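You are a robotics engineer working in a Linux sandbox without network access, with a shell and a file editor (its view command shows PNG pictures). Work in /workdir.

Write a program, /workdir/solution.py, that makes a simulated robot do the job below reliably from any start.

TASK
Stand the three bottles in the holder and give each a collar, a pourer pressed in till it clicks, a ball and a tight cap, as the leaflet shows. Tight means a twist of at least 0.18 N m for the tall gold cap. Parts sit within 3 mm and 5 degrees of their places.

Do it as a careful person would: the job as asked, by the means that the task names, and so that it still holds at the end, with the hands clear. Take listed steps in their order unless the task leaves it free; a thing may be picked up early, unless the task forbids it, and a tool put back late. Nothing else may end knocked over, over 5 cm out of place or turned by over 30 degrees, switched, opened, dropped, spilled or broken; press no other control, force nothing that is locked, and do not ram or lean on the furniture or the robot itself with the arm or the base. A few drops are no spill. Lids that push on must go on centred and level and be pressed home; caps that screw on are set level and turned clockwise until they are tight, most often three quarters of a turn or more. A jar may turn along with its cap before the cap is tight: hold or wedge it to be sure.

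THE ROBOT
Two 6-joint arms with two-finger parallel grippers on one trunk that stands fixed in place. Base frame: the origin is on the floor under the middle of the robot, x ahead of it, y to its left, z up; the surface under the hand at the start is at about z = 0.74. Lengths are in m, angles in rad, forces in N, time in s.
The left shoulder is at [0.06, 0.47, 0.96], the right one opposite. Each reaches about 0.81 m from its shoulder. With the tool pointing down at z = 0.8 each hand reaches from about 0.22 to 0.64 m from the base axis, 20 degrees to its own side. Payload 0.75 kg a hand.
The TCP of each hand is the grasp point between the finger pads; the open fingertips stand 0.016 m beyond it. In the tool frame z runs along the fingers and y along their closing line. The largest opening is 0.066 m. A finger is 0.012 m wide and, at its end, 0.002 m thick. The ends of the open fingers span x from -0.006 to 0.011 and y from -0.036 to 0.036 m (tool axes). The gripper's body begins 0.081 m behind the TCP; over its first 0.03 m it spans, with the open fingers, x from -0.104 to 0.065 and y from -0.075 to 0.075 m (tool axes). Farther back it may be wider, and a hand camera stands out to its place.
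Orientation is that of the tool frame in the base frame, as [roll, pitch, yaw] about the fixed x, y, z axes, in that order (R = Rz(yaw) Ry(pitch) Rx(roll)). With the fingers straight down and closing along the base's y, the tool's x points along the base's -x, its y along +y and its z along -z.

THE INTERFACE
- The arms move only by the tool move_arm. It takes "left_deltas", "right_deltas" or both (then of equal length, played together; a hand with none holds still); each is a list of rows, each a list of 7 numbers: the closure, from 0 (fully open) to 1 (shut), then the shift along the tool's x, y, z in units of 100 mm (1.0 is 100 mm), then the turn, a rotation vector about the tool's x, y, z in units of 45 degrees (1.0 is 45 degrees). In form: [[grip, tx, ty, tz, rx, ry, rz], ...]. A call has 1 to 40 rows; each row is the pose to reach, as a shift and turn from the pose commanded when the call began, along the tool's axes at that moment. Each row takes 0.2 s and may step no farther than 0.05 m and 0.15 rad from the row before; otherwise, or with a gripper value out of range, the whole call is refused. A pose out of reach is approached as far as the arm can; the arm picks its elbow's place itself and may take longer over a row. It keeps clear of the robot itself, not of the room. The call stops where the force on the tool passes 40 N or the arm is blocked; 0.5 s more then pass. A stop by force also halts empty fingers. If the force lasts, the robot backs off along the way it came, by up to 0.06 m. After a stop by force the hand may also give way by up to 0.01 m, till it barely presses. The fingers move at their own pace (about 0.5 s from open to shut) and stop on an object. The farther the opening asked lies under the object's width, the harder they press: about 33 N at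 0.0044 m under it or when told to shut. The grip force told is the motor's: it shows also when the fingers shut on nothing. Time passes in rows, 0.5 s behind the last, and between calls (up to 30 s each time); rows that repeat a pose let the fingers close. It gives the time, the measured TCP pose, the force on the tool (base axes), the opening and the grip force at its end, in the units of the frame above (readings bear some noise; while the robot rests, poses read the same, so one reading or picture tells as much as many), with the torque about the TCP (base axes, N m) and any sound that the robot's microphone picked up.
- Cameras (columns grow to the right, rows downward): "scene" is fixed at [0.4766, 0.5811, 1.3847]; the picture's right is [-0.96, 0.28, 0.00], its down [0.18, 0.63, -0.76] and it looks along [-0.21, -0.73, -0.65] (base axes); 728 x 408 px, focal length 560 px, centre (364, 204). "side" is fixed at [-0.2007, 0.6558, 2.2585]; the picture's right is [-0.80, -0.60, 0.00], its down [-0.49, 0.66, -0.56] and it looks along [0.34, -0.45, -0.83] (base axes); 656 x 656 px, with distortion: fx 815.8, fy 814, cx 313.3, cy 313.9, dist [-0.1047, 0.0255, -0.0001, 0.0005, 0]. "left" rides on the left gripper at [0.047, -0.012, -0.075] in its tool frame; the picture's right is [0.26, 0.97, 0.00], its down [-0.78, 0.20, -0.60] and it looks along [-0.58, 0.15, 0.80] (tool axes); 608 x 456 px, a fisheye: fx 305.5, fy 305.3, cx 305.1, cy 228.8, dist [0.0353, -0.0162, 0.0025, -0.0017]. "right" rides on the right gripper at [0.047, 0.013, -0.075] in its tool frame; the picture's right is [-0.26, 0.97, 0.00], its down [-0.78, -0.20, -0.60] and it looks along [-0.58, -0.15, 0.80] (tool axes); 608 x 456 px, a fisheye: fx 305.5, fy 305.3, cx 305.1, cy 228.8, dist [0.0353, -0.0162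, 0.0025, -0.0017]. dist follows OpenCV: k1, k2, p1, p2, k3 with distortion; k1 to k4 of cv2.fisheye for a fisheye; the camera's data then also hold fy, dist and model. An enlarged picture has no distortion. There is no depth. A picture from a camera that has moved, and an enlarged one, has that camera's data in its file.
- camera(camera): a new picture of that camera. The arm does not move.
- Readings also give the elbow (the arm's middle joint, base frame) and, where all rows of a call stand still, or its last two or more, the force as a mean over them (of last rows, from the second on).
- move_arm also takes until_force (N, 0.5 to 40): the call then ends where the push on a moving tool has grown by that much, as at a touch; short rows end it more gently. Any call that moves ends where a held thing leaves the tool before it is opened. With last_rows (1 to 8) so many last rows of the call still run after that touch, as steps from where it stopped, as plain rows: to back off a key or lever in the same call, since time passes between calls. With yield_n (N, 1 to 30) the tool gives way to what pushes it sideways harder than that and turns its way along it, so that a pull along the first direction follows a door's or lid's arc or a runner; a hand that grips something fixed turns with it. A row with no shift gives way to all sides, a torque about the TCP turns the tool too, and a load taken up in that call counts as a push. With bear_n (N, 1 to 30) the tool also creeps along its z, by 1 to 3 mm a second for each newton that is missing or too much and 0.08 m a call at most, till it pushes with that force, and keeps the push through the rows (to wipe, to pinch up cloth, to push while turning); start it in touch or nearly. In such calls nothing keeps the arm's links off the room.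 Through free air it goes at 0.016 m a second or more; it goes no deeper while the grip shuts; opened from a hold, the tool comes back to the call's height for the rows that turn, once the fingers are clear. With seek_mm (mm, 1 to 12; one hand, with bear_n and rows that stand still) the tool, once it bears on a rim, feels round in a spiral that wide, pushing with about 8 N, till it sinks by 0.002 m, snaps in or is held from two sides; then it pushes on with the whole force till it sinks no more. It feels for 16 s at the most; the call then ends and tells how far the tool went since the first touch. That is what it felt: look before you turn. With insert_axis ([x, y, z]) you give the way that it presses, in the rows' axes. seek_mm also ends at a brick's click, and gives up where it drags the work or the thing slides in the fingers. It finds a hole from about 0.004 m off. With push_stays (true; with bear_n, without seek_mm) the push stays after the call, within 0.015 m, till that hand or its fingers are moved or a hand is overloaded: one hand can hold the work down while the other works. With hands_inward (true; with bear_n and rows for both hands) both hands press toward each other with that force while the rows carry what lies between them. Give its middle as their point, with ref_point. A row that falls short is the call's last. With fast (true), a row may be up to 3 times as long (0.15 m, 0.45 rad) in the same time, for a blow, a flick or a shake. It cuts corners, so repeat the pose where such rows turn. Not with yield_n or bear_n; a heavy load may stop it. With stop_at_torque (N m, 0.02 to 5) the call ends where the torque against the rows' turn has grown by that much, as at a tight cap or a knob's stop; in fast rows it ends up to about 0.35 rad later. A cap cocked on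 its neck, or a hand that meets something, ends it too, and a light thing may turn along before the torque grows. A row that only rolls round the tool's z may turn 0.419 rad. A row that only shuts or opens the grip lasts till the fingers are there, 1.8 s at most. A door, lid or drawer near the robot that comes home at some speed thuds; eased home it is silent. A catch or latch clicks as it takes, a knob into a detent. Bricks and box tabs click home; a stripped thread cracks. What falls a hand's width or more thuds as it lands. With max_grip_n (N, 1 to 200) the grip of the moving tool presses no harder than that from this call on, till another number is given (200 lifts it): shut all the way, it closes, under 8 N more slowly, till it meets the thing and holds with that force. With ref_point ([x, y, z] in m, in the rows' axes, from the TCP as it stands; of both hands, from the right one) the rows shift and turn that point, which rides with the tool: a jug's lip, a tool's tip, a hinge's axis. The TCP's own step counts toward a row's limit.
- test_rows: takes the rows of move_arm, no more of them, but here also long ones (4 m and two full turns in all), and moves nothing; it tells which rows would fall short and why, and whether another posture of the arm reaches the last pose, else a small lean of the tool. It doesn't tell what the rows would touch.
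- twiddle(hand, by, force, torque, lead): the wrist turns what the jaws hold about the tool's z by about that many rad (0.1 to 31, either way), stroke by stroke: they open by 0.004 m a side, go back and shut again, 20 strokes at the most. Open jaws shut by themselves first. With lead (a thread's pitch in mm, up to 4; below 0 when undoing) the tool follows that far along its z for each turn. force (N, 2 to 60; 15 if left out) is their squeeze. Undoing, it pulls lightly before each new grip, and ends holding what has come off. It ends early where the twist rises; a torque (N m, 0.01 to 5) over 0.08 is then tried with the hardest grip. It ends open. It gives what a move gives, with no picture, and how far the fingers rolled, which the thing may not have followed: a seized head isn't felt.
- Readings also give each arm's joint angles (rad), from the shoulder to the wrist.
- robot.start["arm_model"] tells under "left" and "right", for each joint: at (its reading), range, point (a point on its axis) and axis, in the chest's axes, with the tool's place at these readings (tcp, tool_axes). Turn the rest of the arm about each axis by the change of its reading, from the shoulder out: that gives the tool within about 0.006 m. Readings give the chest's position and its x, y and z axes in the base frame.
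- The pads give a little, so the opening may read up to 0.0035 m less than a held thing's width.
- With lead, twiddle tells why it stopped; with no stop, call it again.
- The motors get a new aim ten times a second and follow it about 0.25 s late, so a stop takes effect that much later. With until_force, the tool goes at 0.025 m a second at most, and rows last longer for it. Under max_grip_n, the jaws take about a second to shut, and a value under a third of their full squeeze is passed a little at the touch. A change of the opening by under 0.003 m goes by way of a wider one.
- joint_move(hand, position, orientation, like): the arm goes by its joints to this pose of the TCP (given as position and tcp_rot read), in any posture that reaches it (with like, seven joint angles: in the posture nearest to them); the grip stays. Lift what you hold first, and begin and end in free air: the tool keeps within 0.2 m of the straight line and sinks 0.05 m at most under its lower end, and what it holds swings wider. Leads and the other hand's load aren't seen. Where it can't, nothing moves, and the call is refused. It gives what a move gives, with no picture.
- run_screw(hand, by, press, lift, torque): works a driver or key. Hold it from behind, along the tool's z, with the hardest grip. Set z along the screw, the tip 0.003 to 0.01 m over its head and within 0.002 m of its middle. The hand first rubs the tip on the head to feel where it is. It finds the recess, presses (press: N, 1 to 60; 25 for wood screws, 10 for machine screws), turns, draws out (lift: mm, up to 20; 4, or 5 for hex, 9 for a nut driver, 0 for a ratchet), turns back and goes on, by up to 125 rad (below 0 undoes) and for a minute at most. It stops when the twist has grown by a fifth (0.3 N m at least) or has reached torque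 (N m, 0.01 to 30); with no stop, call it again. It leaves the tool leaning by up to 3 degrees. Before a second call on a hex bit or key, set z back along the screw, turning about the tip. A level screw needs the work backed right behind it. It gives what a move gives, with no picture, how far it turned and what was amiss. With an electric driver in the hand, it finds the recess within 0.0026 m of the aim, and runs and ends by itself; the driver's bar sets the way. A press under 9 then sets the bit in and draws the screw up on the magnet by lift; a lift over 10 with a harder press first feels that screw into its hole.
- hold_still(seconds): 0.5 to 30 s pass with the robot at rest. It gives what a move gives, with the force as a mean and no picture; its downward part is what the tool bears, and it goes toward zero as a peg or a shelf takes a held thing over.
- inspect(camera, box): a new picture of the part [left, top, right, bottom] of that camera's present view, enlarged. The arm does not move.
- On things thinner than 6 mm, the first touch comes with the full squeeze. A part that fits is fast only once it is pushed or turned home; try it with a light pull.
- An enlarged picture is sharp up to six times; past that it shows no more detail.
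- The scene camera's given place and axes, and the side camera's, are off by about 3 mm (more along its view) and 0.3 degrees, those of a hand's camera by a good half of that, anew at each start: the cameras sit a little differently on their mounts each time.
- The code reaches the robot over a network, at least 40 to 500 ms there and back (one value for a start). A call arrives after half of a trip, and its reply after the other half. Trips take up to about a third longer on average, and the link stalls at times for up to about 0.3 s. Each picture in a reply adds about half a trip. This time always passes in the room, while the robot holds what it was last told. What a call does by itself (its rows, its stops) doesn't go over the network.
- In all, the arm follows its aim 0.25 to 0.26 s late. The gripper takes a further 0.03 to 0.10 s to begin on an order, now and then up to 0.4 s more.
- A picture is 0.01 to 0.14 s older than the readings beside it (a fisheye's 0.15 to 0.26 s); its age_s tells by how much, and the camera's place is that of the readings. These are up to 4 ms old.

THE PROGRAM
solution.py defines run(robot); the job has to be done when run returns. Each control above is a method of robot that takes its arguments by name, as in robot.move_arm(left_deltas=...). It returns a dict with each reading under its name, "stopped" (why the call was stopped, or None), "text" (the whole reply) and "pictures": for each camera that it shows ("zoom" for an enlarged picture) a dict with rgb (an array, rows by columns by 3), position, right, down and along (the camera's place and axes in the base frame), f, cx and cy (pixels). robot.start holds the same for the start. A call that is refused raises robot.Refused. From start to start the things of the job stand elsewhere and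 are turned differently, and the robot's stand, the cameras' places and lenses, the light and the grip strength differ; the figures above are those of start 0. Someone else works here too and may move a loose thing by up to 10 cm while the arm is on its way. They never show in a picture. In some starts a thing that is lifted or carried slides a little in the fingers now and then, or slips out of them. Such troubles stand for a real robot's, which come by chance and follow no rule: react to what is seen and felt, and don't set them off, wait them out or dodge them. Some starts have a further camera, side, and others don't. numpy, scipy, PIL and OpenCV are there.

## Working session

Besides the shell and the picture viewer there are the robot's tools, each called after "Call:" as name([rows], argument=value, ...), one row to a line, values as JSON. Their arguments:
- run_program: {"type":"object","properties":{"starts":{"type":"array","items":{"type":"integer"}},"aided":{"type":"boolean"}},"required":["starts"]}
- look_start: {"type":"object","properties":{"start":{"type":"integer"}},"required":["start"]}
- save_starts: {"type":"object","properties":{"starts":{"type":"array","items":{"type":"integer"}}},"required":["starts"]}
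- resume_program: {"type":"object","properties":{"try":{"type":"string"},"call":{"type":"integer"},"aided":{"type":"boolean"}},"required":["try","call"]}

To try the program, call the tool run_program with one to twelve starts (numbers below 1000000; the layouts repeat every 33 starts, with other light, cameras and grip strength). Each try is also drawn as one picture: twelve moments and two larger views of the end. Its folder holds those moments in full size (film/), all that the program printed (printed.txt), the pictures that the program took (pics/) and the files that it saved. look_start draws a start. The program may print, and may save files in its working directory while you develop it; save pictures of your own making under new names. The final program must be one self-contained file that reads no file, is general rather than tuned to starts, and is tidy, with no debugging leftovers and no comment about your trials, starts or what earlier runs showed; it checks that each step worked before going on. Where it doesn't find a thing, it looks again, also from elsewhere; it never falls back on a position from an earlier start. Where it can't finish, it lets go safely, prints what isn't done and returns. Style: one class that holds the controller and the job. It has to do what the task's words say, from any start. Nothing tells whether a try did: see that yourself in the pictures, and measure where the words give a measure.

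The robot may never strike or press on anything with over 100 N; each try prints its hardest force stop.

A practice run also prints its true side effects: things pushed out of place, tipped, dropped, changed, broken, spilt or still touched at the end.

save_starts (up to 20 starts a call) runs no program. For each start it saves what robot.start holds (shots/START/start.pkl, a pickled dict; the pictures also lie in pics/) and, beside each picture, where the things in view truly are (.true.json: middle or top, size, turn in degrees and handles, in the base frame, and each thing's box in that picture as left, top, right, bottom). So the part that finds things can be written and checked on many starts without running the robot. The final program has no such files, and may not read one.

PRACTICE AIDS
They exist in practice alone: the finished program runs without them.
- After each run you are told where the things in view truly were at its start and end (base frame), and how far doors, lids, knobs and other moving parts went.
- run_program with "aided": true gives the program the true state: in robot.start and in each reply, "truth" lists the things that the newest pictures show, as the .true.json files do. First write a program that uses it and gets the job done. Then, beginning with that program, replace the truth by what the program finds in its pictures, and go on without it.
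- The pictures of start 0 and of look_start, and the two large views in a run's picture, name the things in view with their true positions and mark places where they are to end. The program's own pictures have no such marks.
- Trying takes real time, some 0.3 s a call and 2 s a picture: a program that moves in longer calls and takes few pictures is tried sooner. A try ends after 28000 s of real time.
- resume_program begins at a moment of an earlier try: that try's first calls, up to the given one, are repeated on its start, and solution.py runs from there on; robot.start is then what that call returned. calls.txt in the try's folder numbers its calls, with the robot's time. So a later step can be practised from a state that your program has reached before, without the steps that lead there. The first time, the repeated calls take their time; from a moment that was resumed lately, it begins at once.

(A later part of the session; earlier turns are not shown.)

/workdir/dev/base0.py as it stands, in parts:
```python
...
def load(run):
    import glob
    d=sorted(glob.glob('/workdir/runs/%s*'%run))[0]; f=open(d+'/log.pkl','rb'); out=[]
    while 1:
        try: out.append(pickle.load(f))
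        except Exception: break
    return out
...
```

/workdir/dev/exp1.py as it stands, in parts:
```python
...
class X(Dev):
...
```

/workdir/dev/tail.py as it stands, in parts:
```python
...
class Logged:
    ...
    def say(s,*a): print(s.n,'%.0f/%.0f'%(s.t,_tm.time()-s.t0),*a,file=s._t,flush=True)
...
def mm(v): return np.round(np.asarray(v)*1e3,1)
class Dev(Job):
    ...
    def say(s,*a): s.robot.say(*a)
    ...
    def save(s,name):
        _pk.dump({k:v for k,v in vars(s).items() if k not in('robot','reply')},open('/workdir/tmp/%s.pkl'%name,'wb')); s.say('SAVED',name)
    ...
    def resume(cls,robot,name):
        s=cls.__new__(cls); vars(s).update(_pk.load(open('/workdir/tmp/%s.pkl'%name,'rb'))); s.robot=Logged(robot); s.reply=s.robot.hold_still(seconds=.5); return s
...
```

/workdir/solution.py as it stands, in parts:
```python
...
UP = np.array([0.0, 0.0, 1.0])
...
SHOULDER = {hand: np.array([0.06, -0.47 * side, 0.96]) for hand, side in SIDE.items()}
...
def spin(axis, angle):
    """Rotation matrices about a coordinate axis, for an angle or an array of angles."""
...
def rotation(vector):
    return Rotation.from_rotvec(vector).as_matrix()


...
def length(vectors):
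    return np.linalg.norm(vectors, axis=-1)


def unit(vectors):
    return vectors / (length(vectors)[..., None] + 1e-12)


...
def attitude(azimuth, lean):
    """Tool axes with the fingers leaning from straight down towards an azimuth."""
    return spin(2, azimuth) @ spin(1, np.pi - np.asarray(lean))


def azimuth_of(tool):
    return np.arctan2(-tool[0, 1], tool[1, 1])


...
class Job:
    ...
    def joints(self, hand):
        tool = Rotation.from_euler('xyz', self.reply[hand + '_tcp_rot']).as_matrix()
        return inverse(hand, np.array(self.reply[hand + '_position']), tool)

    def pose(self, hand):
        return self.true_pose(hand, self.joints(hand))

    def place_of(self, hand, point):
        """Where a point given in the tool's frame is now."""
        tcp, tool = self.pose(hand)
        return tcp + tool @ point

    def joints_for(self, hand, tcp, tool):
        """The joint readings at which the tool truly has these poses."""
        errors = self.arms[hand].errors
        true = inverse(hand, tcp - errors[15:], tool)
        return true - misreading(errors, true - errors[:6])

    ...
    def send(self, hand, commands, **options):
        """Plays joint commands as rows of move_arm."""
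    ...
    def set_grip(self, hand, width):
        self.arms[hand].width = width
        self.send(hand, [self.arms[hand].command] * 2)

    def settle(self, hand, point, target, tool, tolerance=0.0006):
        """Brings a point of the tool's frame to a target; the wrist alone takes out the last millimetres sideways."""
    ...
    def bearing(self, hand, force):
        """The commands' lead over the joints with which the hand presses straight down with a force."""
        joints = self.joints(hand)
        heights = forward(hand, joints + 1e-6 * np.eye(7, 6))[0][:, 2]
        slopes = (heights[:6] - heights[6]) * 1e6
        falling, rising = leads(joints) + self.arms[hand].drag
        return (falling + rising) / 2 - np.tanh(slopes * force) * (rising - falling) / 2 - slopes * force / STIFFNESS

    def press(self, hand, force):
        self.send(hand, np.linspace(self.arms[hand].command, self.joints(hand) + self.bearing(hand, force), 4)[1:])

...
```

```bash
cd /workdir && cat src/b_see.py src/c_job.py
```

```text
def cover(view, points, image, value, margin=0):
    """Paints the area that the convex hull of some points takes up in a view."""
    hull = cv2.convexHull(np.round(project(view, points) - 0.5).astype(np.int32))
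    cv2.fillConvexPoly(image, hull, value)
    if margin:
        cv2.polylines(image, [hull], True, value, 2 * margin)
    return image


def shell(part):
    """Points all round the surface of a part."""
    if part.kind == 'ball':
        corners = [RADIUS['ball'] * np.array([np.sin(a), 0, 1 - np.cos(a)]) for a in np.linspace(0.2, 2.94, 6)]
    else:
        corners = [(r / 1e3, 0, z / 1e3) for profile in PROFILES[part.kind] for r, z, _ in profile if r]
    points = np.einsum('nij,mj->nmi', spin(2, np.arange(16) * np.pi / 8), corners).reshape(-1, 3)
    return part.foot + points @ swing(UP, part.axis).T


def colours_of(image):
    """For the mat and for each kind of part, which pixels could be showing it."""
    hue, purity, light = np.moveaxis(cv2.cvtColor(image / 255, cv2.COLOR_RGB2HSV), -1, 0)
    green = (hue > 80) & (hue < 178) & (purity > 0.13) & (light > 0.14)
    pale = (purity < 0.25) & (light > 0.28)
    return {'mat': green, 'ball': green, 'ring': pale, 'pourer': pale,
            'bottle': ((hue > 330) | (hue < 15)) & (purity > 0.4),
            'collar': (hue > 195) & (hue < 275) & (purity > 0.15),
            'cap': (hue > 25) & (hue < 80) & (purity > 0.45) | (image[..., :2].min(2) > 235)}


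def judge(view, part):
    """Adds to a fitted part how much of it has its colour, and how much of its surroundings is mat."""
    area, wider = (cover(view, shell(part), np.zeros_like(view.free), 1, margin) & view.free for margin in (0, 6))
    part.colour = view.colours[part.kind][area > 0].sum() / max(area.sum(), 1)
    part.on_mat = view.colours['mat'][wider > area].sum() / max((wider > area).sum(), 1)
    return part


def candidates(view, kind, reach=0.45, cell=0.0015):
    """Places on the table where the picture shows the rims of a standing part, or a ball's spot of colour."""
    level = TABLE + (PLATE if kind == 'ring' else 0)
    ticks = np.arange(-reach, reach, cell)
    grid = np.stack(np.broadcast_arrays(view.eye[0] + ticks, view.eye[1] + ticks[:, None], level), -1)
    height, radii = RIMS[kind]
    pixels = (project(view, grid + height * UP) - 0.5).astype(np.float32)
    plan = cv2.remap(view.image, pixels, None, cv2.INTER_LINEAR)
    free = cv2.remap(view.free, pixels, None, cv2.INTER_NEAREST)
    if kind == 'ball':
        green = (plan[..., 1] - plan[..., 0]) / (plan[..., 1] + 40)
        around = np.zeros((17, 17), np.uint8)
        cv2.circle(around, (8, 8), 8, 1)
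        score = 6 * (cv2.GaussianBlur(green, (0, 0), 2) - cv2.dilate(cv2.GaussianBlur(green, (0, 0), 1), around)) * free
    else:
        ticks = np.arange(-28, 29) * cell
        offset = ticks + 1j * ticks[:, None]
        ring = sum(np.exp(-0.5 * ((abs(offset) - radius) / 0.001) ** 2) for radius in radii)
        ring = ring / ring.sum() * np.exp(2j * np.angle(offset))
        field = grain(plan) * free
        score = cv2.filter2D(field.real, -1, ring.real) + cv2.filter2D(field.imag, -1, ring.imag)
        tint = cv2.remap(view.colours[kind].astype(np.float32), pixels, None, cv2.INTER_LINEAR)
        score *= cv2.blur(tint, (int(1.8 * RADIUS[kind] / cell) | 1,) * 2) > 0.6 * COLOUR_SHARE[kind]
    peaks = (score >= cv2.dilate(score, np.ones((21, 21), np.uint8))) & (score > 0.25)
    return grid[peaks][np.argsort(-score[peaks])[:7]]


def detect(view, kinds, tilt=0.01):
    """All standing parts of these kinds that a view shows well."""
    found = []
    for kind in kinds:
        for foot in candidates(view, kind):
            doubt = 0.002 + tilt * length(foot - view.eye)
            part = judge(view, fit(view, kind, foot, shift=(0.02, 0.02, doubt), tilt=tilt, widths=(3, 1.8, 1.1)))
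            if (part.score > GOOD_FIT[kind] and part.share > 0.75 and part.colour > COLOUR_SHARE[kind]
                    and (part.on_mat > 0.25 or kind in ('ring', 'ball'))):
                found.append(part)
    found.sort(key=lambda part: -RADIUS[part.kind] * part.score)
    kept, taken = [], np.zeros_like(view.free)
    for part in found:
        if not lookup(taken, project(view, middle_of(part))):
            kept.append(part)
            cover(view, shell(part), taken, int(part.kind != 'ring'))
    return kept


def middle_of(part):
    """The point on a part's axis at which it is held."""
    return part.foot + part.axis * GRIP_HEIGHT[part.kind]


def sighting(view, part, level, mark=None):
    """A fitted part as a measurement in the camera's frame; sightings with one mark are of the same place."""
    ray = middle_of(part) - view.eye
    spread = 2 * part.doubt[:3, :3] + (0.0002 ** 2 + 0.0015 ** 2 * ray @ ray) * EYE + 0.008 ** 2 * np.outer(ray, ray)
    return Record(hand=view.hand, joints=view.joints, point=view.axes @ ray, spread=spread, kind=part.kind,
                  level=level + GRIP_HEIGHT[part.kind], mark=mark, score=part.score, seen=part)


class Job:
    """The controller of both arms and the assembly job."""

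    def __init__(self, robot):
        self.robot, self.reply = robot, robot.start
        self.arms = {hand: Record(errors=np.zeros(18), mount=np.zeros(18), home=self.joints(hand), command=None,
                                  width=OPENING, drag=np.zeros((2, 6)), load=None) for hand in SIDE}
        self.sightings, self.parts, self.rings = [], [], []
        self.relief = np.zeros(MAP.shape[:2])
        for hand, arm in self.arms.items():
            view = self.view_of(hand, robot.start['pictures'][hand])
            view.free[:] = 1
            fingers = fit(view, 'fingers', np.zeros(3), shift=[0.003] * 3, tilt=1e-6)
            if fingers.score > 0.5:
                arm.errors[9:12] = arm.mount[9:12] = -fingers.foot

    # Seeing

    def true_pose(self, hand, joints, errors=None):
        errors = self.arms[hand].errors if errors is None else errors
        tcp, tool, _ = forward(hand, joints + misreading(errors, joints))
        return tcp + errors[15:], tool

    def lens(self, hand):
        """A hand's camera in the tool's frame, with the mask of what the fingers leave free."""
        picture = self.robot.start['pictures'][hand]
        view = Record(hand=hand, focal=np.array([picture['f'], picture['fy']]), fisheye=picture['dist'],
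                      centre=np.array([picture['cx'], picture['cy']]))
        lit = cv2.blur(picture['rgb'].max(2), (5, 5)) > 5
        view.free = cv2.erode(lit.astype(np.uint8), np.ones((9, 9)), borderValue=0)
        view.eye, view.axes = mounted(hand, self.arms[hand].errors, np.zeros(3), EYE)
        for depths, margin in (((0, 0.02, 0.04), 2), ((0.04, 0.06, 0.08), 12)):
            for finger in finger_points(self.reply[hand + '_gripper_width'], depths):
                cover(view, finger, view.free, 0, margin)
        return view

    def view_of(self, hand, picture):
        """A hand's picture, prepared for fitting in the tool's frame."""
        view = self.lens(hand)
        view.joints, view.image = self.joints(hand), cv2.GaussianBlur(picture['rgb'].astype(np.float32), (0, 0), 0.7)
        view.colours, view.slant = colours_of(view.image), np.angle(grain(view.image)) / 2
        return view

    def look(self, hand):
        """Takes a picture; a part in the hand is measured anew in it and then masked out."""
        view, load = self.view_of(hand, self.robot.camera(camera=hand)['pictures'][hand]), self.arms[hand].load
        if load:
            start = slide(view, load.kind, load.foot, swing(UP, load.axis), 0.006)
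            seen = max((fit(view, load.kind, foot, swing(UP, load.axis), (0.003, 0.001, 0.003), 0.05, widths)
                        for foot in (load.foot, start) for widths in ((8, 4, 2, 1.2), (3, 2, 1.2))),
                       key=lambda part: part.score)
            self.trace('held', view, seen)
            if seen.score > GOOD_FIT[load.kind]:
                load.foot, load.axis = seen.foot, seen.axis
            cover(view, shell(load), view.free, 0, 3)
        return self.located(view)

    def spot(self, view, part, reach=0.012):
        """Measures a standing part at about its expected place; None if the view does not show it there."""
        start = slide(view, part.kind, part.foot, EYE, reach)
        seen = max((fit(view, part.kind, foot, EYE, (0.005, 0.005, 0.003), 0.01, (4, 2, 1.2))
                    for foot in (part.foot, start)), key=lambda seen: seen.score * seen.share)
        self.trace('spot', view, judge(view, seen), part)
        if seen.score > GOOD_FIT[part.kind] and seen.share > 0.4 and seen.colour > 0.5 * COLOUR_SHARE[part.kind]:
            return seen
        return None

    def trace(self, *args):
        pass

    def located(self, view):
        """Gives a view the camera's place that follows from the present calibration."""
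        view.tcp, view.tool = self.true_pose(view.hand, view.joints)
        view.eye, view.axes = mounted(view.hand, self.arms[view.hand].errors, view.tcp, view.tool)
        return view

    def foot_of(self, sight, doubt=0.0003):
        """Where a sighted part stands, given that its height is known to within doubt."""
        eye, axes = mounted(sight.hand, self.arms[sight.hand].errors, *self.true_pose(sight.hand, sight.joints))
        point = eye + sight.point @ axes
        point += sight.spread[2] * (sight.level - point[2]) / (sight.spread[2, 2] + doubt ** 2)
        return point - GRIP_HEIGHT[sight.kind] * UP

    def calibrate(self):
        """Finds the errors of both arms that make all sightings agree with each other and with the table."""
        hands, joints, points, spreads, levels, marks = (
            np.array([getattr(sight, name) for sight in self.sightings if sight.kind != 'ball'])
            for name in ('hand', 'joints', 'point', 'spread', 'level', 'mark'))
        whiten = np.linalg.inv(np.linalg.cholesky(spreads))
        marks = np.unique(marks, return_inverse=True)[1]
        members = (marks == np.arange(marks.max() + 1)[:, None]).astype(float)

        def misfit(unknowns, trust):
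            places, strays = -np.outer(levels, UP), []
            for (hand, arm), scaled in zip(self.arms.items(), unknowns.reshape(2, -1)):
                errors, own = arm.mount + scaled * ERROR_SIZES, hands == hand
                eyes, axes = mounted(hand, errors, *self.true_pose(hand, joints[own], errors))
                places[own] += eyes + np.einsum('nij,ni->nj', axes, points[own])
                strays.append((self.true_pose(hand, arm.home, errors)[0] - forward(hand, arm.home)[0]) / 0.004)
            weights = np.einsum('n,nki,nkj->nij', trust ** 2, whiten, whiten)[:, :2]
            means = np.linalg.solve(np.tensordot(members, weights[..., :2], 1),
                                    np.tensordot(members, weights @ places[..., None], 1))
            places[:, :2] -= means[marks, :, 0]
            return np.concatenate([(whiten @ places[..., None])[..., 0] * trust[:, None], strays])

        unknowns = np.concatenate([(arm.errors - arm.mount) / ERROR_SIZES for arm in self.arms.values()])
        trust, steps = np.ones(len(hands)), np.eye(len(unknowns))
        for _ in range(5):
            sizes = length(misfit(unknowns, trust)[:len(trust)]) / trust
            trust = 1 / np.hypot(1, sizes / max(2.0, 1.5 * np.median(sizes)))
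            left = misfit(unknowns, trust).ravel()
            slopes = np.array([misfit(unknowns + 1e-4 * step, trust).ravel() - left for step in steps]) * 1e4
            unknowns = unknowns - np.linalg.solve(slopes @ slopes.T + steps, slopes @ left + unknowns)
        for arm, scaled in zip(self.arms.values(), unknowns.reshape(2, -1)):
            arm.errors = arm.mount + scaled * ERROR_SIZES
        return sizes

    def match(self, batches, gate, slip):
        """Groups the sightings of several views by place; each view may be off as a whole by up to slip."""
        groups = []
        for batch in sorted(batches, key=len, reverse=True):
            feet = [self.foot_of(sight) for sight in batch]
            gaps = np.array([np.zeros(3)] + [group.foot - foot for sight, foot in zip(batch, feet) for group in groups
                                             if group.kind == sight.kind and length(group.foot - foot) < slip])
            shift = max(gaps, key=lambda gap: (length(gaps[1:] - gap) < gate).sum())
            for sight, foot in zip(batch, feet):
                group = next((group for group in groups if group.kind == sight.kind
                              and length(group.foot - foot - shift) < gate), None)
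                if group is None:
                    group = Record(kind=sight.kind, foot=foot + shift, axis=UP, mark=len(groups), sights=[])
                    groups.append(group)
                group.sights.append(sight)
                sight.mark = group.mark
        self.sightings = sum(batches, [])
        self.sizes = self.calibrate()
        return groups

    def interpret(self, views):
        """Calibrates the arms on the parts that several views have in common, and lists those parts."""
        for tilt, rounds in ((0.05, ((0, 0), (0.02, 0.06), (0.015, 0.04))), (0.005, ((0.012, 0.02), (0.012, 0)))):
            batches = [[sighting(view, part, TABLE + PLATE * (part.kind == 'ring'))
                        for part in detect(self.located(view), RIMS, tilt)] for view in views]
            for gate, slip in rounds:
                groups = self.match(batches, gate, slip)
        for group in groups:
            group.foot = np.median([self.foot_of(sight) for sight in group.sights], 0)
        return groups
```

```bash
cd /workdir && cat src/d_move.py src/z_run.py dev/tail.py
```

```text
    def carve(self, views):
        """Maps how tall the things on the table can be at most: nothing stands between a camera and the mat."""
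        self.relief[:] = 0.28
        for view in views:
            clear = cv2.morphologyEx(view.colours['mat'].astype(np.uint8), cv2.MORPH_OPEN, np.ones((7, 7)))
            for part in self.parts + self.rings:
                cover(view, shell(part), clear, 1, 4)
            clear &= view.free
            for height in np.r_[0.0, 0.012:0.28:0.015]:
                self.relief[(lookup(clear, project(view, MAP + height * UP)) > 0) & (self.relief > height)] = height

    # Moving

    def joints(self, hand):
        tool = Rotation.from_euler('xyz', self.reply[hand + '_tcp_rot']).as_matrix()
        return inverse(hand, np.array(self.reply[hand + '_position']), tool)

    def pose(self, hand):
        return self.true_pose(hand, self.joints(hand))

    def place_of(self, hand, point):
        """Where a point given in the tool's frame is now."""
        tcp, tool = self.pose(hand)
        return tcp + tool @ point

    def joints_for(self, hand, tcp, tool):
        """The joint readings at which the tool truly has these poses."""
        errors = self.arms[hand].errors
        true = inverse(hand, tcp - errors[15:], tool)
        return true - misreading(errors, true - errors[:6])

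    def jump(self, hand, tcp, tool):
        """Goes through free air by the joints, which also makes the commanded pose known again."""
        arm, joints = self.arms[hand], np.clip(self.joints_for(hand, tcp, tool), JOINT_LOW, JOINT_HIGH)
        arm.command = joints + leads(joints).mean(0)
        tcp, tool, _ = forward(hand, arm.command)
        self.reply = self.robot.joint_move(hand=hand, position=tcp.tolist(), like=np.insert(arm.command, 2, 0).tolist(),
                                           orientation=Rotation.from_matrix(tool).as_euler('xyz').tolist())

    def send(self, hand, commands, **options):
        """Plays joint commands as rows of move_arm."""
        arm, steps, last = self.arms[hand], [], self.arms[hand].command
        for command in commands:
            tcps, tools, _ = forward(hand, np.array([last, command]))
            count = int(max(length(tcps[1] - tcps[0]) / 0.046, length(rotvec(tools[0].T @ tools[1])) / 0.143)) + 1
            steps += list(np.linspace(last, command, count + 1)[1:])
            last = command
        for first in range(0, len(steps), 40):
            tcps, tools, _ = forward(hand, np.array([arm.command] + steps[first:first + 40]))
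            rows = np.c_[np.full(len(tcps), 1 - arm.width / OPENING), (tcps - tcps[0]) @ tools[0] * 10,
                         rotvec(tools[0].T @ tools) * 4 / np.pi]
            self.reply = self.robot.move_arm(**{hand + '_deltas': rows[1:].tolist()}, **options)
            arm.command = steps[first:first + 40][-1]
            if self.reply['stopped'] or 'out of reach' in self.reply['text']:
                arm.command = self.joints(hand)
                raise Setback('the %s arm was stopped: %s' % (hand, self.reply['stopped'] or 'out of reach'))

    def follow(self, hand, poses, hold=1, touching=False):
        """Moves through true poses, leading each joint by what its friction takes."""
        arm, joints = self.arms[hand], self.joints(hand)
        lead, commands = arm.command - joints, []
        lead = np.clip(lead, *(leads(joints) + arm.drag + [[-0.006], [0.006]]))
        for tcp, tool in poses:
            goal = self.joints_for(hand, tcp, tool)
            rising, moving = (goal > joints).astype(int), abs(goal - joints) > 0.0015
            lead = np.where(moving, (leads(goal) + arm.drag)[rising, range(6)], lead)
            commands.append(goal + lead)
            joints = np.where(moving, goal, joints)
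        self.send(hand, commands + commands[-1:] * hold)
        self.trace('follow', hand, goal, rising, moving)
        if not touching:
            arm.drag[rising, range(6)] += 0.25 * moving * np.clip(goal - self.joints(hand), -0.01, 0.01)

    def set_grip(self, hand, width):
        self.arms[hand].width = width
        self.send(hand, [self.arms[hand].command] * 2)

    def settle(self, hand, point, target, tool, tolerance=0.0006):
        """Brings a point of the tool's frame to a target; the wrist alone takes out the last millimetres sideways."""
        for _ in range(6):
            miss = target - self.place_of(hand, point)
            self.trace('settle', hand, miss)
            if length(miss[:2]) < tolerance and abs(miss[2]) < 0.0015:
                break
            now = self.pose(hand)[1]
            lever = now @ (point + WRIST * UP)
            leaned = swing(unit(lever), unit(lever + miss * [1, 1, 0])) @ now
            aim = leaned if length(rotvec(leaned @ tool.T)) < 0.02 else tool
            self.follow(hand, [(target - aim @ point - UP * miss[2] * (abs(miss[2]) < 0.0015), aim)])

    def lower(self, hand, point, level, step=0.008):
        """Lowers a point of the tool's frame gently until it is at a level or rests; returns the height left."""
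        tcp, tool = self.pose(hand)
        top = now = self.place_of(hand, point)[2]
        stalls = 0
        while now > level + 0.001 and stalls < 2:
            drop = min(step, now - level)
            self.follow(hand, [(tcp - (top - now + drop * share) * UP, tool) for share in (0.5, 1)], 0, touching=True)
            before, now = now, self.place_of(hand, point)[2]
            self.trace('lower', hand, self.pose(hand)[0] - tcp, now - level)
            stalls = stalls + 1 if before - now < 0.3 * drop else 0
        return now - level

    def bearing(self, hand, force):
        """The commands' lead over the joints with which the hand presses straight down with a force."""
        joints = self.joints(hand)
        heights = forward(hand, joints + 1e-6 * np.eye(7, 6))[0][:, 2]
        slopes = (heights[:6] - heights[6]) * 1e6
        falling, rising = leads(joints) + self.arms[hand].drag
        return (falling + rising) / 2 - np.tanh(slopes * force) * (rising - falling) / 2 - slopes * force / STIFFNESS

    def press(self, hand, force):
        self.send(hand, np.linspace(self.arms[hand].command, self.joints(hand) + self.bearing(hand, force), 4)[1:])

    def rise(self, hand, height, hold=0):
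        tcp, tool = self.pose(hand)
        self.follow(hand, [(self.within_reach(hand, tcp + share * height * UP, tool), tool)
                           for share in (0.15, 0.4, 0.7, 1)], hold, touching=True)

    # Planning

    def within_reach(self, hand, tcp, tool):
        """Draws TCP positions towards the shoulder as far as the length of the arm requires."""
        wrist = tcp - WRIST * tool[..., 2] - SHOULDER[hand] - self.arms[hand].errors[15:]
        longest = (UPPER_ARM + FOREARM) * np.cos((JOINT_LOW[2] - CRANK + self.arms[hand].errors[2] + 0.02) / 2)
        room = np.sqrt(longest ** 2 - wrist[..., 2] ** 2) / length(wrist[..., :2])
        return tcp + np.minimum(room - 1, 0)[..., None] * wrist * [1, 1, 0]

    def hazards(self, hand, tcps, tools, width, load=None, ignore=()):
        """For each pose: the joints' distance from their limits, the gap to known things, the dip into unknown ones."""
        joints = self.joints_for(hand, tcps, tools)
        slack = np.minimum(joints - JOINT_LOW, JOINT_HIGH - joints).min(1)
        local = np.concatenate([gripper_points(width)] + ([shell(load)] if load else []))
        forearm = np.linspace(tcps - WRIST * tools[..., 2], forward(hand, joints)[2], 9, axis=1) - 0.045 * UP
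        points = np.concatenate([tcps[:, None] + local @ tools.swapaxes(1, 2), forearm], 1)
        x, y, z = np.moveaxis(points, -1, 0)
        gaps = (z - TABLE + 0.02 * (length(points - tcps[:, None]) < 0.05)).min(1)
        for part in self.parts + self.rings:
            if not part.held and not any(part is other for other in ignore):
                top = shell(part)[:, 2].max()
                for share in (0.5,) if abs(part.axis[2]) > 0.9 else (0.1, 0.5, 0.9):
                    centre = part.foot + share * HEIGHT[part.kind] * part.axis
                    beside = np.hypot(x - centre[0], y - centre[1]) - RADIUS[part.kind]
                    gaps = np.minimum(gaps, np.maximum(beside, z - top).min(1))
        heights = lookup(self.relief, (points[..., :2] - MAP[0, 0, :2]) / MAP_CELL + 0.5)
        return slack, gaps, ((heights > 0) & (z < TABLE + heights)).sum(1)

    def path(self, hand, tcp, tool, height, detour):
        """Poses up to a height, across by way of a point beside the straight line, and down to the goal."""
        start, facing = self.pose(hand)
        change = self.joints_for(hand, tcp, tool) - self.joints(hand)
        rough, first = SIDE[hand] * (change[0] - change[5]), azimuth_of(facing)
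        turn = rough + wrapped(azimuth_of(tool) - first - rough)
        lean = rotvec(facing.T @ spin(2, -turn) @ tool)
        corners = np.array([[*start, 0], [*start[:2], height, 0], [*((start + tcp)[:2] / 2 + detour), height, 0.5],
                            [*tcp[:2], height, 1], [*tcp, 1]])
        samples = []
        for a, b in zip(corners, corners[1:]):
            rows = max(length((b - a)[:2]) / 0.044, abs(b[2] - a[2]) / 0.03, (b - a)[3] * length([turn, *lean]) / 0.14)
            samples += list(np.linspace(a, b, 2 * int(rows + 0.9) + 1)[1:])
        samples = np.array(samples or [corners[-1]] * 2)
        tools = spin(2, turn * samples[:, 3]) @ facing @ rotation(np.outer(samples[:, 3], lean))
        return self.within_reach(hand, samples[:, :3], tools), tools

    def route(self, hand, tcp, tool):
        """The shortest of many paths to a pose that keeps clear of everything."""
        arm, start = self.arms[hand], self.pose(hand)[0]
        width = max(arm.width, self.reply[hand + '_gripper_width'])
        floor = max(start[2], tcp[2] + 0.012)
        ways = [(2 * lift + length((tcp - start)[:2] / 2 + detour) + length((tcp - start)[:2] / 2 - detour)
                 + 0.1 * length(detour), floor + lift, detour)
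                for lift in (0, 0.03, 0.06, 0.1, 0.14, 0.19) if lift == 0 or floor + lift < TABLE + 0.37
                for detour in np.array(list(product((-0.2, -0.12, -0.06, 0, 0.06, 0.12, 0.2), repeat=2)))]
        best, lowest = None, np.inf
        for cost, height, detour in sorted(ways, key=lambda way: way[0]):
            if cost >= lowest:
                break
            tcps, tools = self.path(hand, tcp, tool, height, detour)
            slack, gaps, dips = self.hazards(hand, tcps, tools, width, arm.load)
            wanted = np.minimum(gaps[0] + 0.2 * length((tcps - tcps[0])[:, :2]),
                                gaps[-1] + 0.2 * length((tcps - tcps[-1])[:, :2])).clip(None, 0.022)
            cost += (150 * (wanted - 0.002 - gaps).clip(0).max() + 50 * (-slack).clip(0).max()
                     + 0.05 * np.clip(dips.max() - max(dips[0], dips[-1]), 0, 8))
            if cost < lowest:
                best, lowest = list(zip(tcps, tools))[1::2], cost
                self.trace('route', cost, height, detour, gaps, slack, dips)
        return best

    def travel(self, hand, tcp, tool, hold=2):
        """Goes to a pose, with the other arm out of the way."""
        self.follow(hand, self.route(hand, tcp, tool), hold)

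    def park(self, hand):
        self.travel(hand, np.array([0.27, -0.55 * SIDE[hand], TABLE + 0.33]), attitude(0, 0), 0)

    def grasp_costs(self, hand, kind, foot, rise, ignore):
        """How awkward it is to hold a standing part at a place, for each lean (rows) and azimuth (columns)."""
        tools = attitude(AZIMUTHS, LEANS[:, None]).reshape(-1, 3, 3)
        costs = np.zeros(len(tools))
        for lift in (0, rise):
            tcps = foot + (GRIP_HEIGHT[kind] + lift) * UP - tools @ PINCH
            slack, gaps, dips = self.hazards(hand, tcps, tools, GRIP_WIDTH[kind] + 0.012, ignore=ignore)
            costs += (np.where((slack < 0.02) | (gaps < -0.004), np.inf, 0) + 2 * (1 - slack / 0.25).clip(0) ** 2
                      + 6 * (1 - gaps / 0.016).clip(0) ** 2 + 0.6 * np.sqrt(dips))
        return costs.reshape(len(LEANS), -1) + 3 * abs(LEANS[:, None]) + 4 * LEANS[:, None] ** 2

    def vantage(self, hand, tcp, tool, target):
        """A place near a pose from which the camera sees the top of a target past the fingers and their load."""
        view, load = self.lens(hand), self.arms[hand].load
        cover(view, shell(load), view.free, 0, 6)
        steps = (-0.08, -0.06, -0.04, -0.02, 0, 0.02, 0.04, 0.06, 0.08)
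        shifts = np.array(list(product(steps, steps, (0.008, 0.03)))) @ spin(2, azimuth_of(tool)).T
        tools = np.tile(tool, (len(shifts), 1, 1))
        tcps = self.within_reach(hand, tcp + shifts, tools)
        rim = shell(target)
        rim = rim[rim[:, 2] > rim[:, 2].max() - 0.015]
        seen = lookup(view.free, project(view, (rim - tcps[:, None]) @ tool)).mean(1)
        slack, gaps, dips = self.hazards(hand, tcps, tools, GRIP_WIDTH[load.kind], load)
        return tcps[np.argmin(length(tcps - tcp) - 0.25 * seen + (slack < 0) + 30 * (0.015 - gaps).clip(0) + 0.01 * dips)]


def run(robot):
    Job(robot).run()


# ---- development only ----
import pickle as _pk, time as _tm
np.set_printoptions(precision=3,suppress=True,linewidth=200)
class Logged:
    def __init__(s,robot):
        s._r=robot; s.start=robot.start; s.Refused=robot.Refused; s._f=open('log.pkl','wb'); s.n=0; s.truth=robot.start.get('truth'); s._t=open('trace.txt','w'); s.t=0; s.t0=_tm.time()
        s._dump('start',{},robot.start)
    def _dump(s,name,kw,r):
        r=dict(r); r['pictures']={c:{a:(b if a!='rgb' else cv2.imencode('.png',b,[cv2.IMWRITE_PNG_COMPRESSION,1])[1]) for a,b in p.items()} for c,p in r.get('pictures',{}).items()}
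        _pk.dump((s.n,name,kw,r),s._f); s._f.flush()
    def say(s,*a): print(s.n,'%.0f/%.0f'%(s.t,_tm.time()-s.t0),*a,file=s._t,flush=True)
    def __getattr__(s,name):
        def call(**kw):
            r=getattr(s._r,name)(**kw); s.n+=1; s._dump(name,kw,r); s.t=r.get('time',s.t)
            if name=='camera': s.truth=r.get('truth')
            extra=[l for l in r['text'].split('\n') if l.strip() and not l.startswith(('left_','right_','time','chest','left joints','right joints'))]
            if extra and name not in('camera','inspect','test_rows'): s.say('TEXT',name,' | '.join(extra)[:400])
            return r
        return call
NAMES={'small red bottle':'bottle','neck collar':'collar','pourer':'pourer','valve ball':'ball','tall gold cap':'cap'}
def mm(v): return np.round(np.asarray(v)*1e3,1)
class Dev(Job):
    shots=True
    def say(s,*a): s.robot.say(*a)
    def trace(s,what,*a):
        if what in('held','spot'):
            v,f=a[:2]
            if what=='held': s.say('held',f.kind,'mid',mm(middle_of(f)),'axis',f.axis,'score %.2f share %.2f'%(f.score,f.share))
            else: s.say('spot',f.kind,a[2].foot,'d',mm(f.foot-a[2].foot),'score %.2f share %.2f col %.2f'%(f.score,f.share,f.colour))
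            if s.shots:
                if not hasattr(v,'im'): v.im=v.image.astype(np.uint8)
                for u,w in zip(f.pixels,f.weights):
                    if 0<=u[0]<608 and 0<=u[1]<456: v.im[int(u[1]),int(u[0])]=(0,255,255) if w>0.3 else (255,0,255)
                cv2.imwrite('v%03d.jpg'%s.robot.n,v.im[...,::-1],[cv2.IMWRITE_JPEG_QUALITY,92])
        elif what=='follow':
            h,goal,rising,moving=a; s.say('  follow',h[0],'miss',np.round((goal-s.joints(h))*1e3),''.join('-+'[r] if m else '.' for r,m in zip(rising,moving)),'F',s.reply[h+'_contact_force'],'w',s.reply[h+'_gripper_width'])
        elif what=='settle': s.say(' settle',mm(a[1]))
        elif what=='lower': s.say(' lower',mm(a[1]),'left',mm(a[2]))
        elif what=='route': s.last_route='cost %.2f h %.3f via %s gap %.0f slack %.2f dips %d'%(a[0],a[1],a[2],a[3].min()*1e3,a[4].min(),a[5].max())
        else: s.say(what,*a)
    def route(s,*a):
        t=_tm.time(); r=Job.route(s,*a); s.say(' route',a[0],a[1],s.last_route,len(r),'rows %.1fs'%(_tm.time()-t)); return r
    def true(s,xy,cam='scene'):
        if cam: s.robot.camera(camera=cam)
        s.say('TRUE',[(NAMES.get(t['name']),t.get('centre'),t['yaw'],t['tilt'],t['foot_top_z']) for t in s.robot.truth or [] if length(np.array(t.get('centre',t.get('top'))[:2])-xy[:2])<.04])
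    def save(s,name):
        _pk.dump({k:v for k,v in vars(s).items() if k not in('robot','reply')},open('/workdir/tmp/%s.pkl'%name,'wb')); s.say('SAVED',name)
    @classmethod
    def resume(cls,robot,name):
        s=cls.__new__(cls); vars(s).update(_pk.load(open('/workdir/tmp/%s.pkl'%name,'rb'))); s.robot=Logged(robot); s.reply=s.robot.hold_still(seconds=.5); return s
def run(robot):
    Dev(Logged(robot)).run()
```

```bash
cd /workdir && cat dev/exp1.py dev/exp2.py dev/ed.py dev/tools.py
```

```text
ENTRY={'bottle':.024,'collar':.15,'pourer':.15,'ball':.165,'cap':.165}
SEAT={'bottle':0,'collar':.12,'pourer':.138,'ball':.1655,'cap':.134}
class X(Dev):
    def survey(s):
        views=[]
        for h in('left','right'): s.jump(h,np.array([0.27,-0.55*SIDE[h],1.07]),attitude(0,0))
        for h,P in(('right',((.36,-.48,1.03,0,-.35),(.36,-.15,1.03,0,-.35),(.52,-.2,1.02,-2.0,-.45),(.50,-.45,1.02,1.6,-.3))),('left',((.36,.33,1.03,0,-.35),(.36,.08,1.03,0,-.35),(.40,.08,1.0,1.2,-.3),(.48,.25,1.02,-1.6,-.3)))):
            for x,y,z,az,lean in P:
                s.travel(h,np.array([x,y,z]),attitude(az,lean)); views.append(s.look(h))
            s.park(h)
        G=[g for g in s.interpret(views) if len(g.sights)>1]
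        for g in G: g.held=False; s.say(g.kind,g.foot,len(g.sights))
        s.rings=[g for g in G if g.kind=='ring']; s.parts=[g for g in G if g.kind!='ring']; s.carve([s.located(v) for v in views])
        cv2.imwrite('relief.png',(s.relief*900).astype(np.uint8))
    def best(s,h,kind,foot,rise,ignore):
        c=s.grasp_costs(h,kind,foot,rise,ignore)[0]; q=s.joints_for(h,foot+0*AZIMUTHS[:,None],attitude(AZIMUTHS,0))
        c=c+.3*abs(q[:,5]-s.joints(h)[5]); s.say('grasp cost',c.min(),'az',AZIMUTHS[c.argmin()]); return attitude(AZIMUTHS[c.argmin()],0)
    def pick(s,h,part):
        k=part.kind; rise=HEIGHT[k]-GRIP_HEIGHT[k]+.022; tool=s.best(h,k,part.foot,rise,[part]); s.arms[h].width=GRIP_WIDTH[k]+.014
        s.travel(h,middle_of(part)+rise*UP-tool@PINCH,tool); v=s.look(h); seen=s.spot(v,part)
        if not seen: return False
        part.foot=s.foot_of(sighting(v,seen,TABLE),.001)
        s.follow(h,[(middle_of(part)+d*UP-tool@PINCH,tool) for d in(rise-.01,rise/2,.008,.002)]); s.settle(h,PINCH,middle_of(part),tool,.001)
        s.set_grip(h,0); s.say('grip',s.reply[h+'_gripper_width'],s.reply[h+'_gripper_force'])
        s.arms[h].load=Record(kind=k,axis=tool.T@UP,foot=PINCH-tool.T@UP*GRIP_HEIGHT[k]); part.held=True; s.rise(h,.03); return True
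    def bring(s,h,part,ring,target):
        k=part.kind; load=s.arms[h].load; base=ring.foot*[1,1,0]+(TABLE+PLATE)*UP
        tool=s.best(h,k,base+SEAT[k]*UP,ENTRY[k]+.008-SEAT[k],[p for p in s.parts+s.rings if length((p.foot-base)[:2])<.02])
        tcp=base+(ENTRY[k]+.012)*UP-tool@load.foot
        s.travel(h,s.vantage(h,tcp,tool,target),tool); v=s.look(h); seen=s.spot(v,target)
        if seen: base=base+s.foot_of(sighting(v,seen,target.foot[2]),.001)-target.foot
        tool=swing(tool@load.axis,UP)@tool; goal=base+(ENTRY[k]+.005)*UP
        s.travel(h,goal+.001*UP-tool@load.foot,tool,1); s.settle(h,load.foot,goal,tool); s.true(base); s.base=base
        return s.lower(h,load.foot,base[2]+SEAT[k])
    def let_go(s,h,part,seat):
        s.press(h,0); s.set_grip(h,GRIP_WIDTH[part.kind]+.014); s.arms[h].load=None; part.held=False; part.foot=s.base+seat*UP; s.rise(h,.055,2); s.spot(s.look(h),part); s.true(s.base)
    def take(s,h,k):
        for p in sorted((p for p in s.parts if p.kind==k),key=lambda p:abs(length((p.foot-SHOULDER[h])[:2])-.4)):
            if s.pick(h,p): return p
    def run(s):
        s.survey(); h='right'; ring=min(s.rings,key=lambda r:r.foot[1])
        b=s.take(h,'bottle'); s.bring(h,b,ring,ring); s.let_go(h,b,0)
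        c=s.take(h,'collar'); s.bring(h,c,ring,b); s.let_go(h,c,.12)
        p=s.take(h,'pourer'); s.bring(h,p,ring,b); s.save('pourer')
        for f in(8,12,16,20,24):
            s.press(h,f); s.say('press',f,mm(s.place_of(h,s.arms[h].load.foot)-s.base),s.reply[h+'_contact_force'])
            if 'click' in s.reply['text']: break
        s.let_go(h,p,.138)
        a=s.take(h,'ball'); s.bring(h,a,ring,p); s.let_go(h,a,.1525)
        a=s.take(h,'cap'); s.bring(h,a,ring,p); s.true(s.base); s.save('cap')
def run(robot): X(Logged(robot)).run()
def run(robot):
    s=X.resume(robot,'cap3'); h='right'; arm=s.arms[h]; load=arm.load
    def tr():
        s.robot.camera(camera='scene'); T={t['name'][-3:]:t for t in s.robot.truth if t['name'][-3:] in('cap','tle') and length(np.array(t['centre'][:2])-s.base[:2])<.03}
        return 'bottle',T['tle']['yaw'],'tilt',T['tle']['tilt'],T['cap']['centre'],'rel',(T['tle']['yaw']-T['cap']['yaw'])%360
    tcp,tool=s.pose(h); tool=attitude(azimuth_of(tool),0); q0=s.joints(h)[5]; last=0; off=0; rad=unit((s.base-SHOULDER[h])*[1,1,0]); side=np.cross(UP,rad)
    def turn(a,f,o=0,step=.07):
        nonlocal last,off
        b=s.bearing(h,f); z=s.place_of(h,load.foot)[2]-s.base[2]; b[5]=0; n=int(abs(a-last)/step)+2
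        T=rotation(np.outer(np.linspace(off,o,n)[1:]/.14,np.cross(UP,side))); Rs=T@spin(2,-np.linspace(last,a,n)[1:])@tool; last=a; off=o
        s.send(h,s.joints_for(h,s.base+T@(z*UP)-Rs@load.foot,Rs)+b)
        s.say('turn',a,f,o,'got %.3f lag %.3f'%(s.joints(h)[5]-q0,arm.command[5]-s.joints(h)[5]),mm(arm.command-s.joints(h))[[0,3]],mm(s.place_of(h,load.foot)-s.base),s.reply[h+'_wrist_torque'][2],s.reply[h+'_contact_force'][2],*tr())
    turn(1.95,2,step=.14); s.press(h,0); s.set_grip(h,.052); c=arm.command.copy(); c[5]-=5.5; s.send(h,np.linspace(arm.command,c,40)[1:]); tool=spin(2,5.5-1.95)@tool; last=0; s.settle(h,load.foot,s.base+.139*UP,tool); s.set_grip(h,0); q0=s.joints(h)[5]
    for i,(f,o) in enumerate([(-3,0),(-3,0),(0,0),(3,0),(6,0),(9,0),(0,0),(0,.004),(0,.007),(0,.010),(0,.013),(0,.016),(0,.02),(0,.02),(0,.025),(0,.025)]): turn(round(.25*(i+1),2),f,o)
    turn(last-.03,0,0)
def sub(f,*pairs):
    f='/workdir/'+f; s=open(f).read()
    for a,b in zip(pairs[::2],pairs[1::2]):
        assert s.count(a)==1,(s.count(a),a)
        s=s.replace(a,b)
    open(f,'w').write(s)
def fun(f,name,new):
    """replace a def (top level or method) by new text"""
    import re
    f='/workdir/'+f; s=open(f).read(); m=re.search(r'^( *)def %s\('%name,s,re.M); ind=len(m.group(1))
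    e=re.search(r'\n+(?= {0,%d}\S)'%ind,s[m.end():]); end=m.end()+e.start() if e else len(s.rstrip('\n'))
    if not new.strip(): s=s[:m.start()].rstrip('\n')+s[end:]
    else: s=s[:m.start()]+new.strip('\n')+s[end:]
    open(f,'w').write(s)
import sys,glob,pickle,types,time,os
sys.path[:0]=['/workdir/dev','/workdir/tmp']
import numpy as np, cv2
from PIL import Image
from base0 import load,pic_of
from mont import mont
from truth import things
np.set_printoptions(precision=3,suppress=True,linewidth=200)
SRC=''.join(open(f).read() for f in sorted(glob.glob('/workdir/src/*.py')))
open('/workdir/tmp/sol_src.py','w').write(SRC)
import sol_src as S
from sol_src import *
NAMES={'small red bottle':'bottle','neck collar':'collar','pourer':'pourer','valve ball':'ball','tall gold cap':'cap'}
class Fake:
    class Refused(Exception): pass
    def __init__(s,L):
        s.start=dict(L[0][3]); s.start['pictures']={c:pic_of(s.start,c) for c in s.start['pictures']}
def dots(im,parts,label=True):
    for f in parts:
        for u,w in zip(f.pixels,f.weights):
            if 0<=u[0]<im.shape[1] and 0<=u[1]<im.shape[0]: im[int(u[1]),int(u[0])]=(0,255,255) if w>0.3 else (255,0,255)
        if label: cv2.putText(im,'%s %.2f'%(f.kind[:2],f.score),tuple(int(a) for a in f.pixels.min(0)),0,.35,(255,255,0))
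    return im
def save(ims,cols,name='m1'): Image.fromarray(mont(ims,cols)).save('/workdir/tmp/%s.png'%name)
def survey_views(job,L):
    V=[]
    for k,(n,name,kw,r) in enumerate(L):
        if name=='camera':
            v=job.view_of(kw['camera'],pic_of(r)); q=np.delete(L[k-2][3][v.hand+'_joint angles'],2); V.append(v)
            if q[4]<0: v.joints=q
    return V
```

```bash
cd /workdir && ls runs | tail -30 && ls tmp | head -100
```

```text
003_start4
004_start5
005_start0
006_start0
006_start5
007_start0
008_start0
008_start33
009_start0
010_start0
010_start10
010_start12
010_start2
010_start3
010_start6
011_start0
012_start0
013_start0
014_start0
015_start0
016_start0
017_start0
a.txt
ba.py
ba_006_start0.pkl
ba_006_start5.pkl
c8.py
c8_008_start0.pkl
c8_008_start33.pkl
c9.py
cap.pkl
cap2.pkl
cap3.pkl
dim.py
dim2.py
fg.py
fr.py
fr2.py
hs.py
k.py
k2.py
m.py
m1.png
m2.png
mont.py
o1.txt
o2.txt
pourer.pkl
sol_src.py
sv.py
sv2.py
sv3.py
tp.pkl
tp.py
tp2.py
truth.py
v.py
```

View /workdir/start0/pics/000_scene.png

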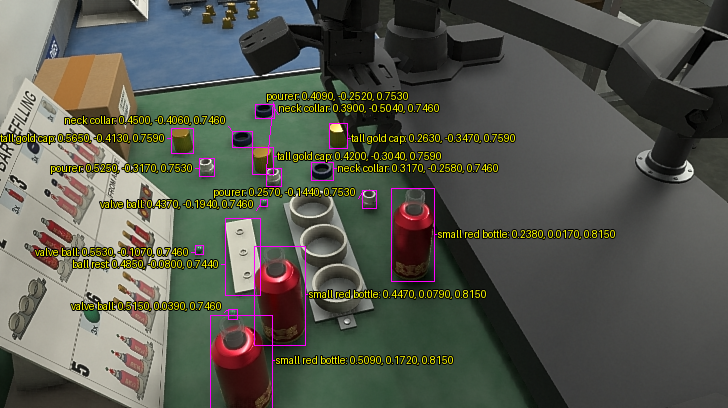

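```bash
cd /workdir && tail -22 runs/017_start0/trace.txt | cut -c1-220; cat > dev/exp2.py <<'E'
def run(robot):
    s=X.resume(robot,'cap3'); h='right'; arm=s.arms[h]; load=arm.load
    def tr():
        s.robot.camera(camera='scene'); T={t['name'][-3:]:t for t in s.robot.truth if t['name'][-3:] in('cap','tle') and length(np.array(t['centre'][:2])-s.base[:2])<.06}
        return 'bottle',T['tle']['yaw'],'tilt',T['tle']['tilt'],T['tle']['foot_top_z'][0],T['cap']['centre'],'rel',(T['tle']['yaw']-T['cap']['yaw'])%360
    tcp,tool=s.pose(h); tool=attitude(azimuth_of(tool),0); q0=s.joints(h)[5]; last=0; off=0; rad=unit((s.base-SHOULDER[h])*[1,1,0]); side=np.cross(UP,rad); z0=None
    def turn(a,f,o=0,step=.07):
        nonlocal last,off
        b=s.bearing(h,f); z=z0 or s.place_of(h,load.foot)[2]-s.base[2]; b[5]=0; n=int(abs(a-last)/step)+2
        th=np.linspace(off,o,n)[1:]/.14
        T=rotation(np.outer(th,np.cross(UP,side))); Rs=T@spin(2,-np.linspace(last,a,n)[1:])@tool; last=a; off=o
        s.send(h,s.joints_for(h,s.base+T@(z*UP)+np.outer(.0295*np.sin(abs(th)),UP)-Rs@load.foot,Rs)+b)
        s.say('turn',a,f,o,'got %.3f lag %.3f'%(s.joints(h)[5]-q0,arm.command[5]-s.joints(h)[5]),mm(arm.command-s.joints(h))[[0,3]],mm(s.place_of(h,load.foot)-s.base),s.reply[h+'_wrist_torque'][2],s.reply[h+'_contact_force'][2],*tr())
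    turn(1.95,2,step=.14); s.press(h,0); s.set_grip(h,.052); c=arm.command.copy(); c[5]-=5.5; s.send(h,np.linspace(arm.command,c,40)[1:]); tool=spin(2,5.5-1.95)@tool; last=0; s.settle(h,load.foot,s.base+.139*UP,tool); s.set_grip(h,0); q0=s.joints(h)[5]
    z0=s.place_of(h,load.foot)[2]-s.base[2]; s.tool=tool; s.save('cap4')
    for i,(f,o) in enumerate([(5,0),(5,0),(5,.005),(5,.010),(5,.014),(5,.018),(5,.022),(5,.026),(5,.030),(5,.034),(5,.038),(8,.038),(8,.042),(5,.03),(5,.015),(5,0)]): turn(round(.25*(i+1),2),f,o)
    turn(last-.03,0,0)
E
cat src/*.py dev/tail.py dev/exp1.py dev/exp2.py > solution.py
```

```text
7 294/32  settle [-1.1  1.  -3.3]
8 295/34   follow r miss [-2.  1.  2. -1. -2.  3.] .+++-- F [-0.8, -1.1, 4.4] w 0.0518
8 295/34  settle [ 0.7 -1.  -0.8]
9 296/35   follow r miss [ 1.  0. -2. -1.  3.  3.] ...-.+ F [-1.0, -1.9, 4.4] w 0.0518
9 296/35  settle [-0.3  0.3 -0.4]
12 298/45 turn 0.25 -3 0 got 0.244 lag 0.013 [0.3 1.4] [  0.7   0.3 142.1] 0.05 -9.6 bottle -173.0 tilt 0 [0.361, -0.142, 0.901] rel 110.0
14 300/50 turn 0.5 -3 0 got 0.501 lag 0.008 [2.8 0.7] [  1.5  -0.3 145. ] 0.02 -9.1 bottle 172.0 tilt 1 [0.362, -0.142, 0.905] rel 110.0
16 301/56 turn 0.75 0 0 got 0.758 lag 0.003 [2.5 2.8] [  0.9  -1.1 146.5] 0.07 -4.6 bottle 158.0 tilt 1 [0.361, -0.143, 0.905] rel 110.0
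18 303/62 turn 1.0 3 0 got 1.000 lag 0.011 [1.2 0.9] [ -1.1  -1.5 139.7] 0.08 -3.7 bottle 145.0 tilt 0 [0.36, -0.142, 0.899] rel 110.0
20 304/68 turn 1.25 6 0 got 1.250 lag 0.011 [1.2 1. ] [ -0.1  -0.2 139. ] 0.07 17.0 bottle 141.0 tilt 0 [0.361, -0.141, 0.898] rel 120.0
22 306/74 turn 1.5 9 0 got 1.496 lag 0.014 [0.1 2.4] [ -1.   -0.7 139. ] 0.12 12.1 bottle 129.0 tilt 0 [0.36, -0.142, 0.898] rel 122.0
24 308/80 turn 1.75 0 0 got 1.747 lag 0.012 [-0.3  0.3] [ -0.9  -0.5 140.4] 0.07 -5.1 bottle 114.0 tilt 0 [0.36, -0.141, 0.9] rel 122.0
26 309/86 turn 2.0 0 0.004 got 2.035 lag 0.006 [ 3.7 -3.3] [ -3.3   1.3 142.1] -0.02 -2.6 bottle 99.0 tilt 1 [0.357, -0.139, 0.901] rel 121.0
28 311/91 turn 2.25 0 0.007 got 2.311 lag 0.002 [2.5 1. ] [ -5.5   2.9 142.4] 0.06 -2.8 bottle 85.0 tilt 3 [0.355, -0.137, 0.902] rel 122.0
30 312/97 turn 2.5 0 0.01 got 2.577 lag 0.008 [2.4 0.3] [ -7.7   5.2 145.1] 0.03 -3.6 bottle 71.0 tilt 4 [0.353, -0.135, 0.904] rel 122.0
32 314/103 turn 2.75 0 0.013 got 2.850 lag 0.007 [ 4.  -1.2] [ -9.5   7.6 147.4] 0.03 -3.6 bottle 56.0 tilt 5 [0.351, -0.133, 0.907] rel 121.0
34 316/109 turn 3.0 0 0.016 got 3.124 lag 0.005 [ 5.2 -0.8] [-11.2   9.8 149.3] 0.05 -4.5 bottle 42.0 tilt 6 [0.349, -0.13, 0.908] rel 122.0
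36 317/115 turn 3.25 0 0.02 got 3.400 lag 0.009 [ 6.7 -0.2] [-14.   12.2 150. ] 0.06 -2.0 bottle 28.0 tilt 8 [0.346, -0.128, 0.909] rel 122.0
38 319/120 turn 3.5 0 0.02 got 3.650 lag 0.007 [3.7 3.5] [-14.4  12.6 151.1] 0.06 -3.6 bottle 14.0 tilt 8 [0.346, -0.127, 0.91] rel 122.0
40 320/125 turn 3.75 0 0.025 got 3.934 lag 0.012 [ 9.9 -0.5] [-16.9  15.2 151.8] 0.07 -3.0 bottle 0.0 tilt 10 [0.343, -0.124, 0.911] rel 123.0
42 322/131 turn 4.0 0 0.025 got 4.189 lag 0.007 [6.9 0.9] [-17.4  16.5 151.2] -0.02 -0.4 bottle -15.0 tilt 10 [0.342, -0.123, 0.91] rel 122.0
44 323/136 turn 3.97 0 0 got 3.966 lag -0.005 [-5.5  4.2] [ -1.1   1.6 145.2] 0.01 -2.3 bottle -13.0 tilt 1 [0.361, -0.14, 0.904] rel 122.0
```

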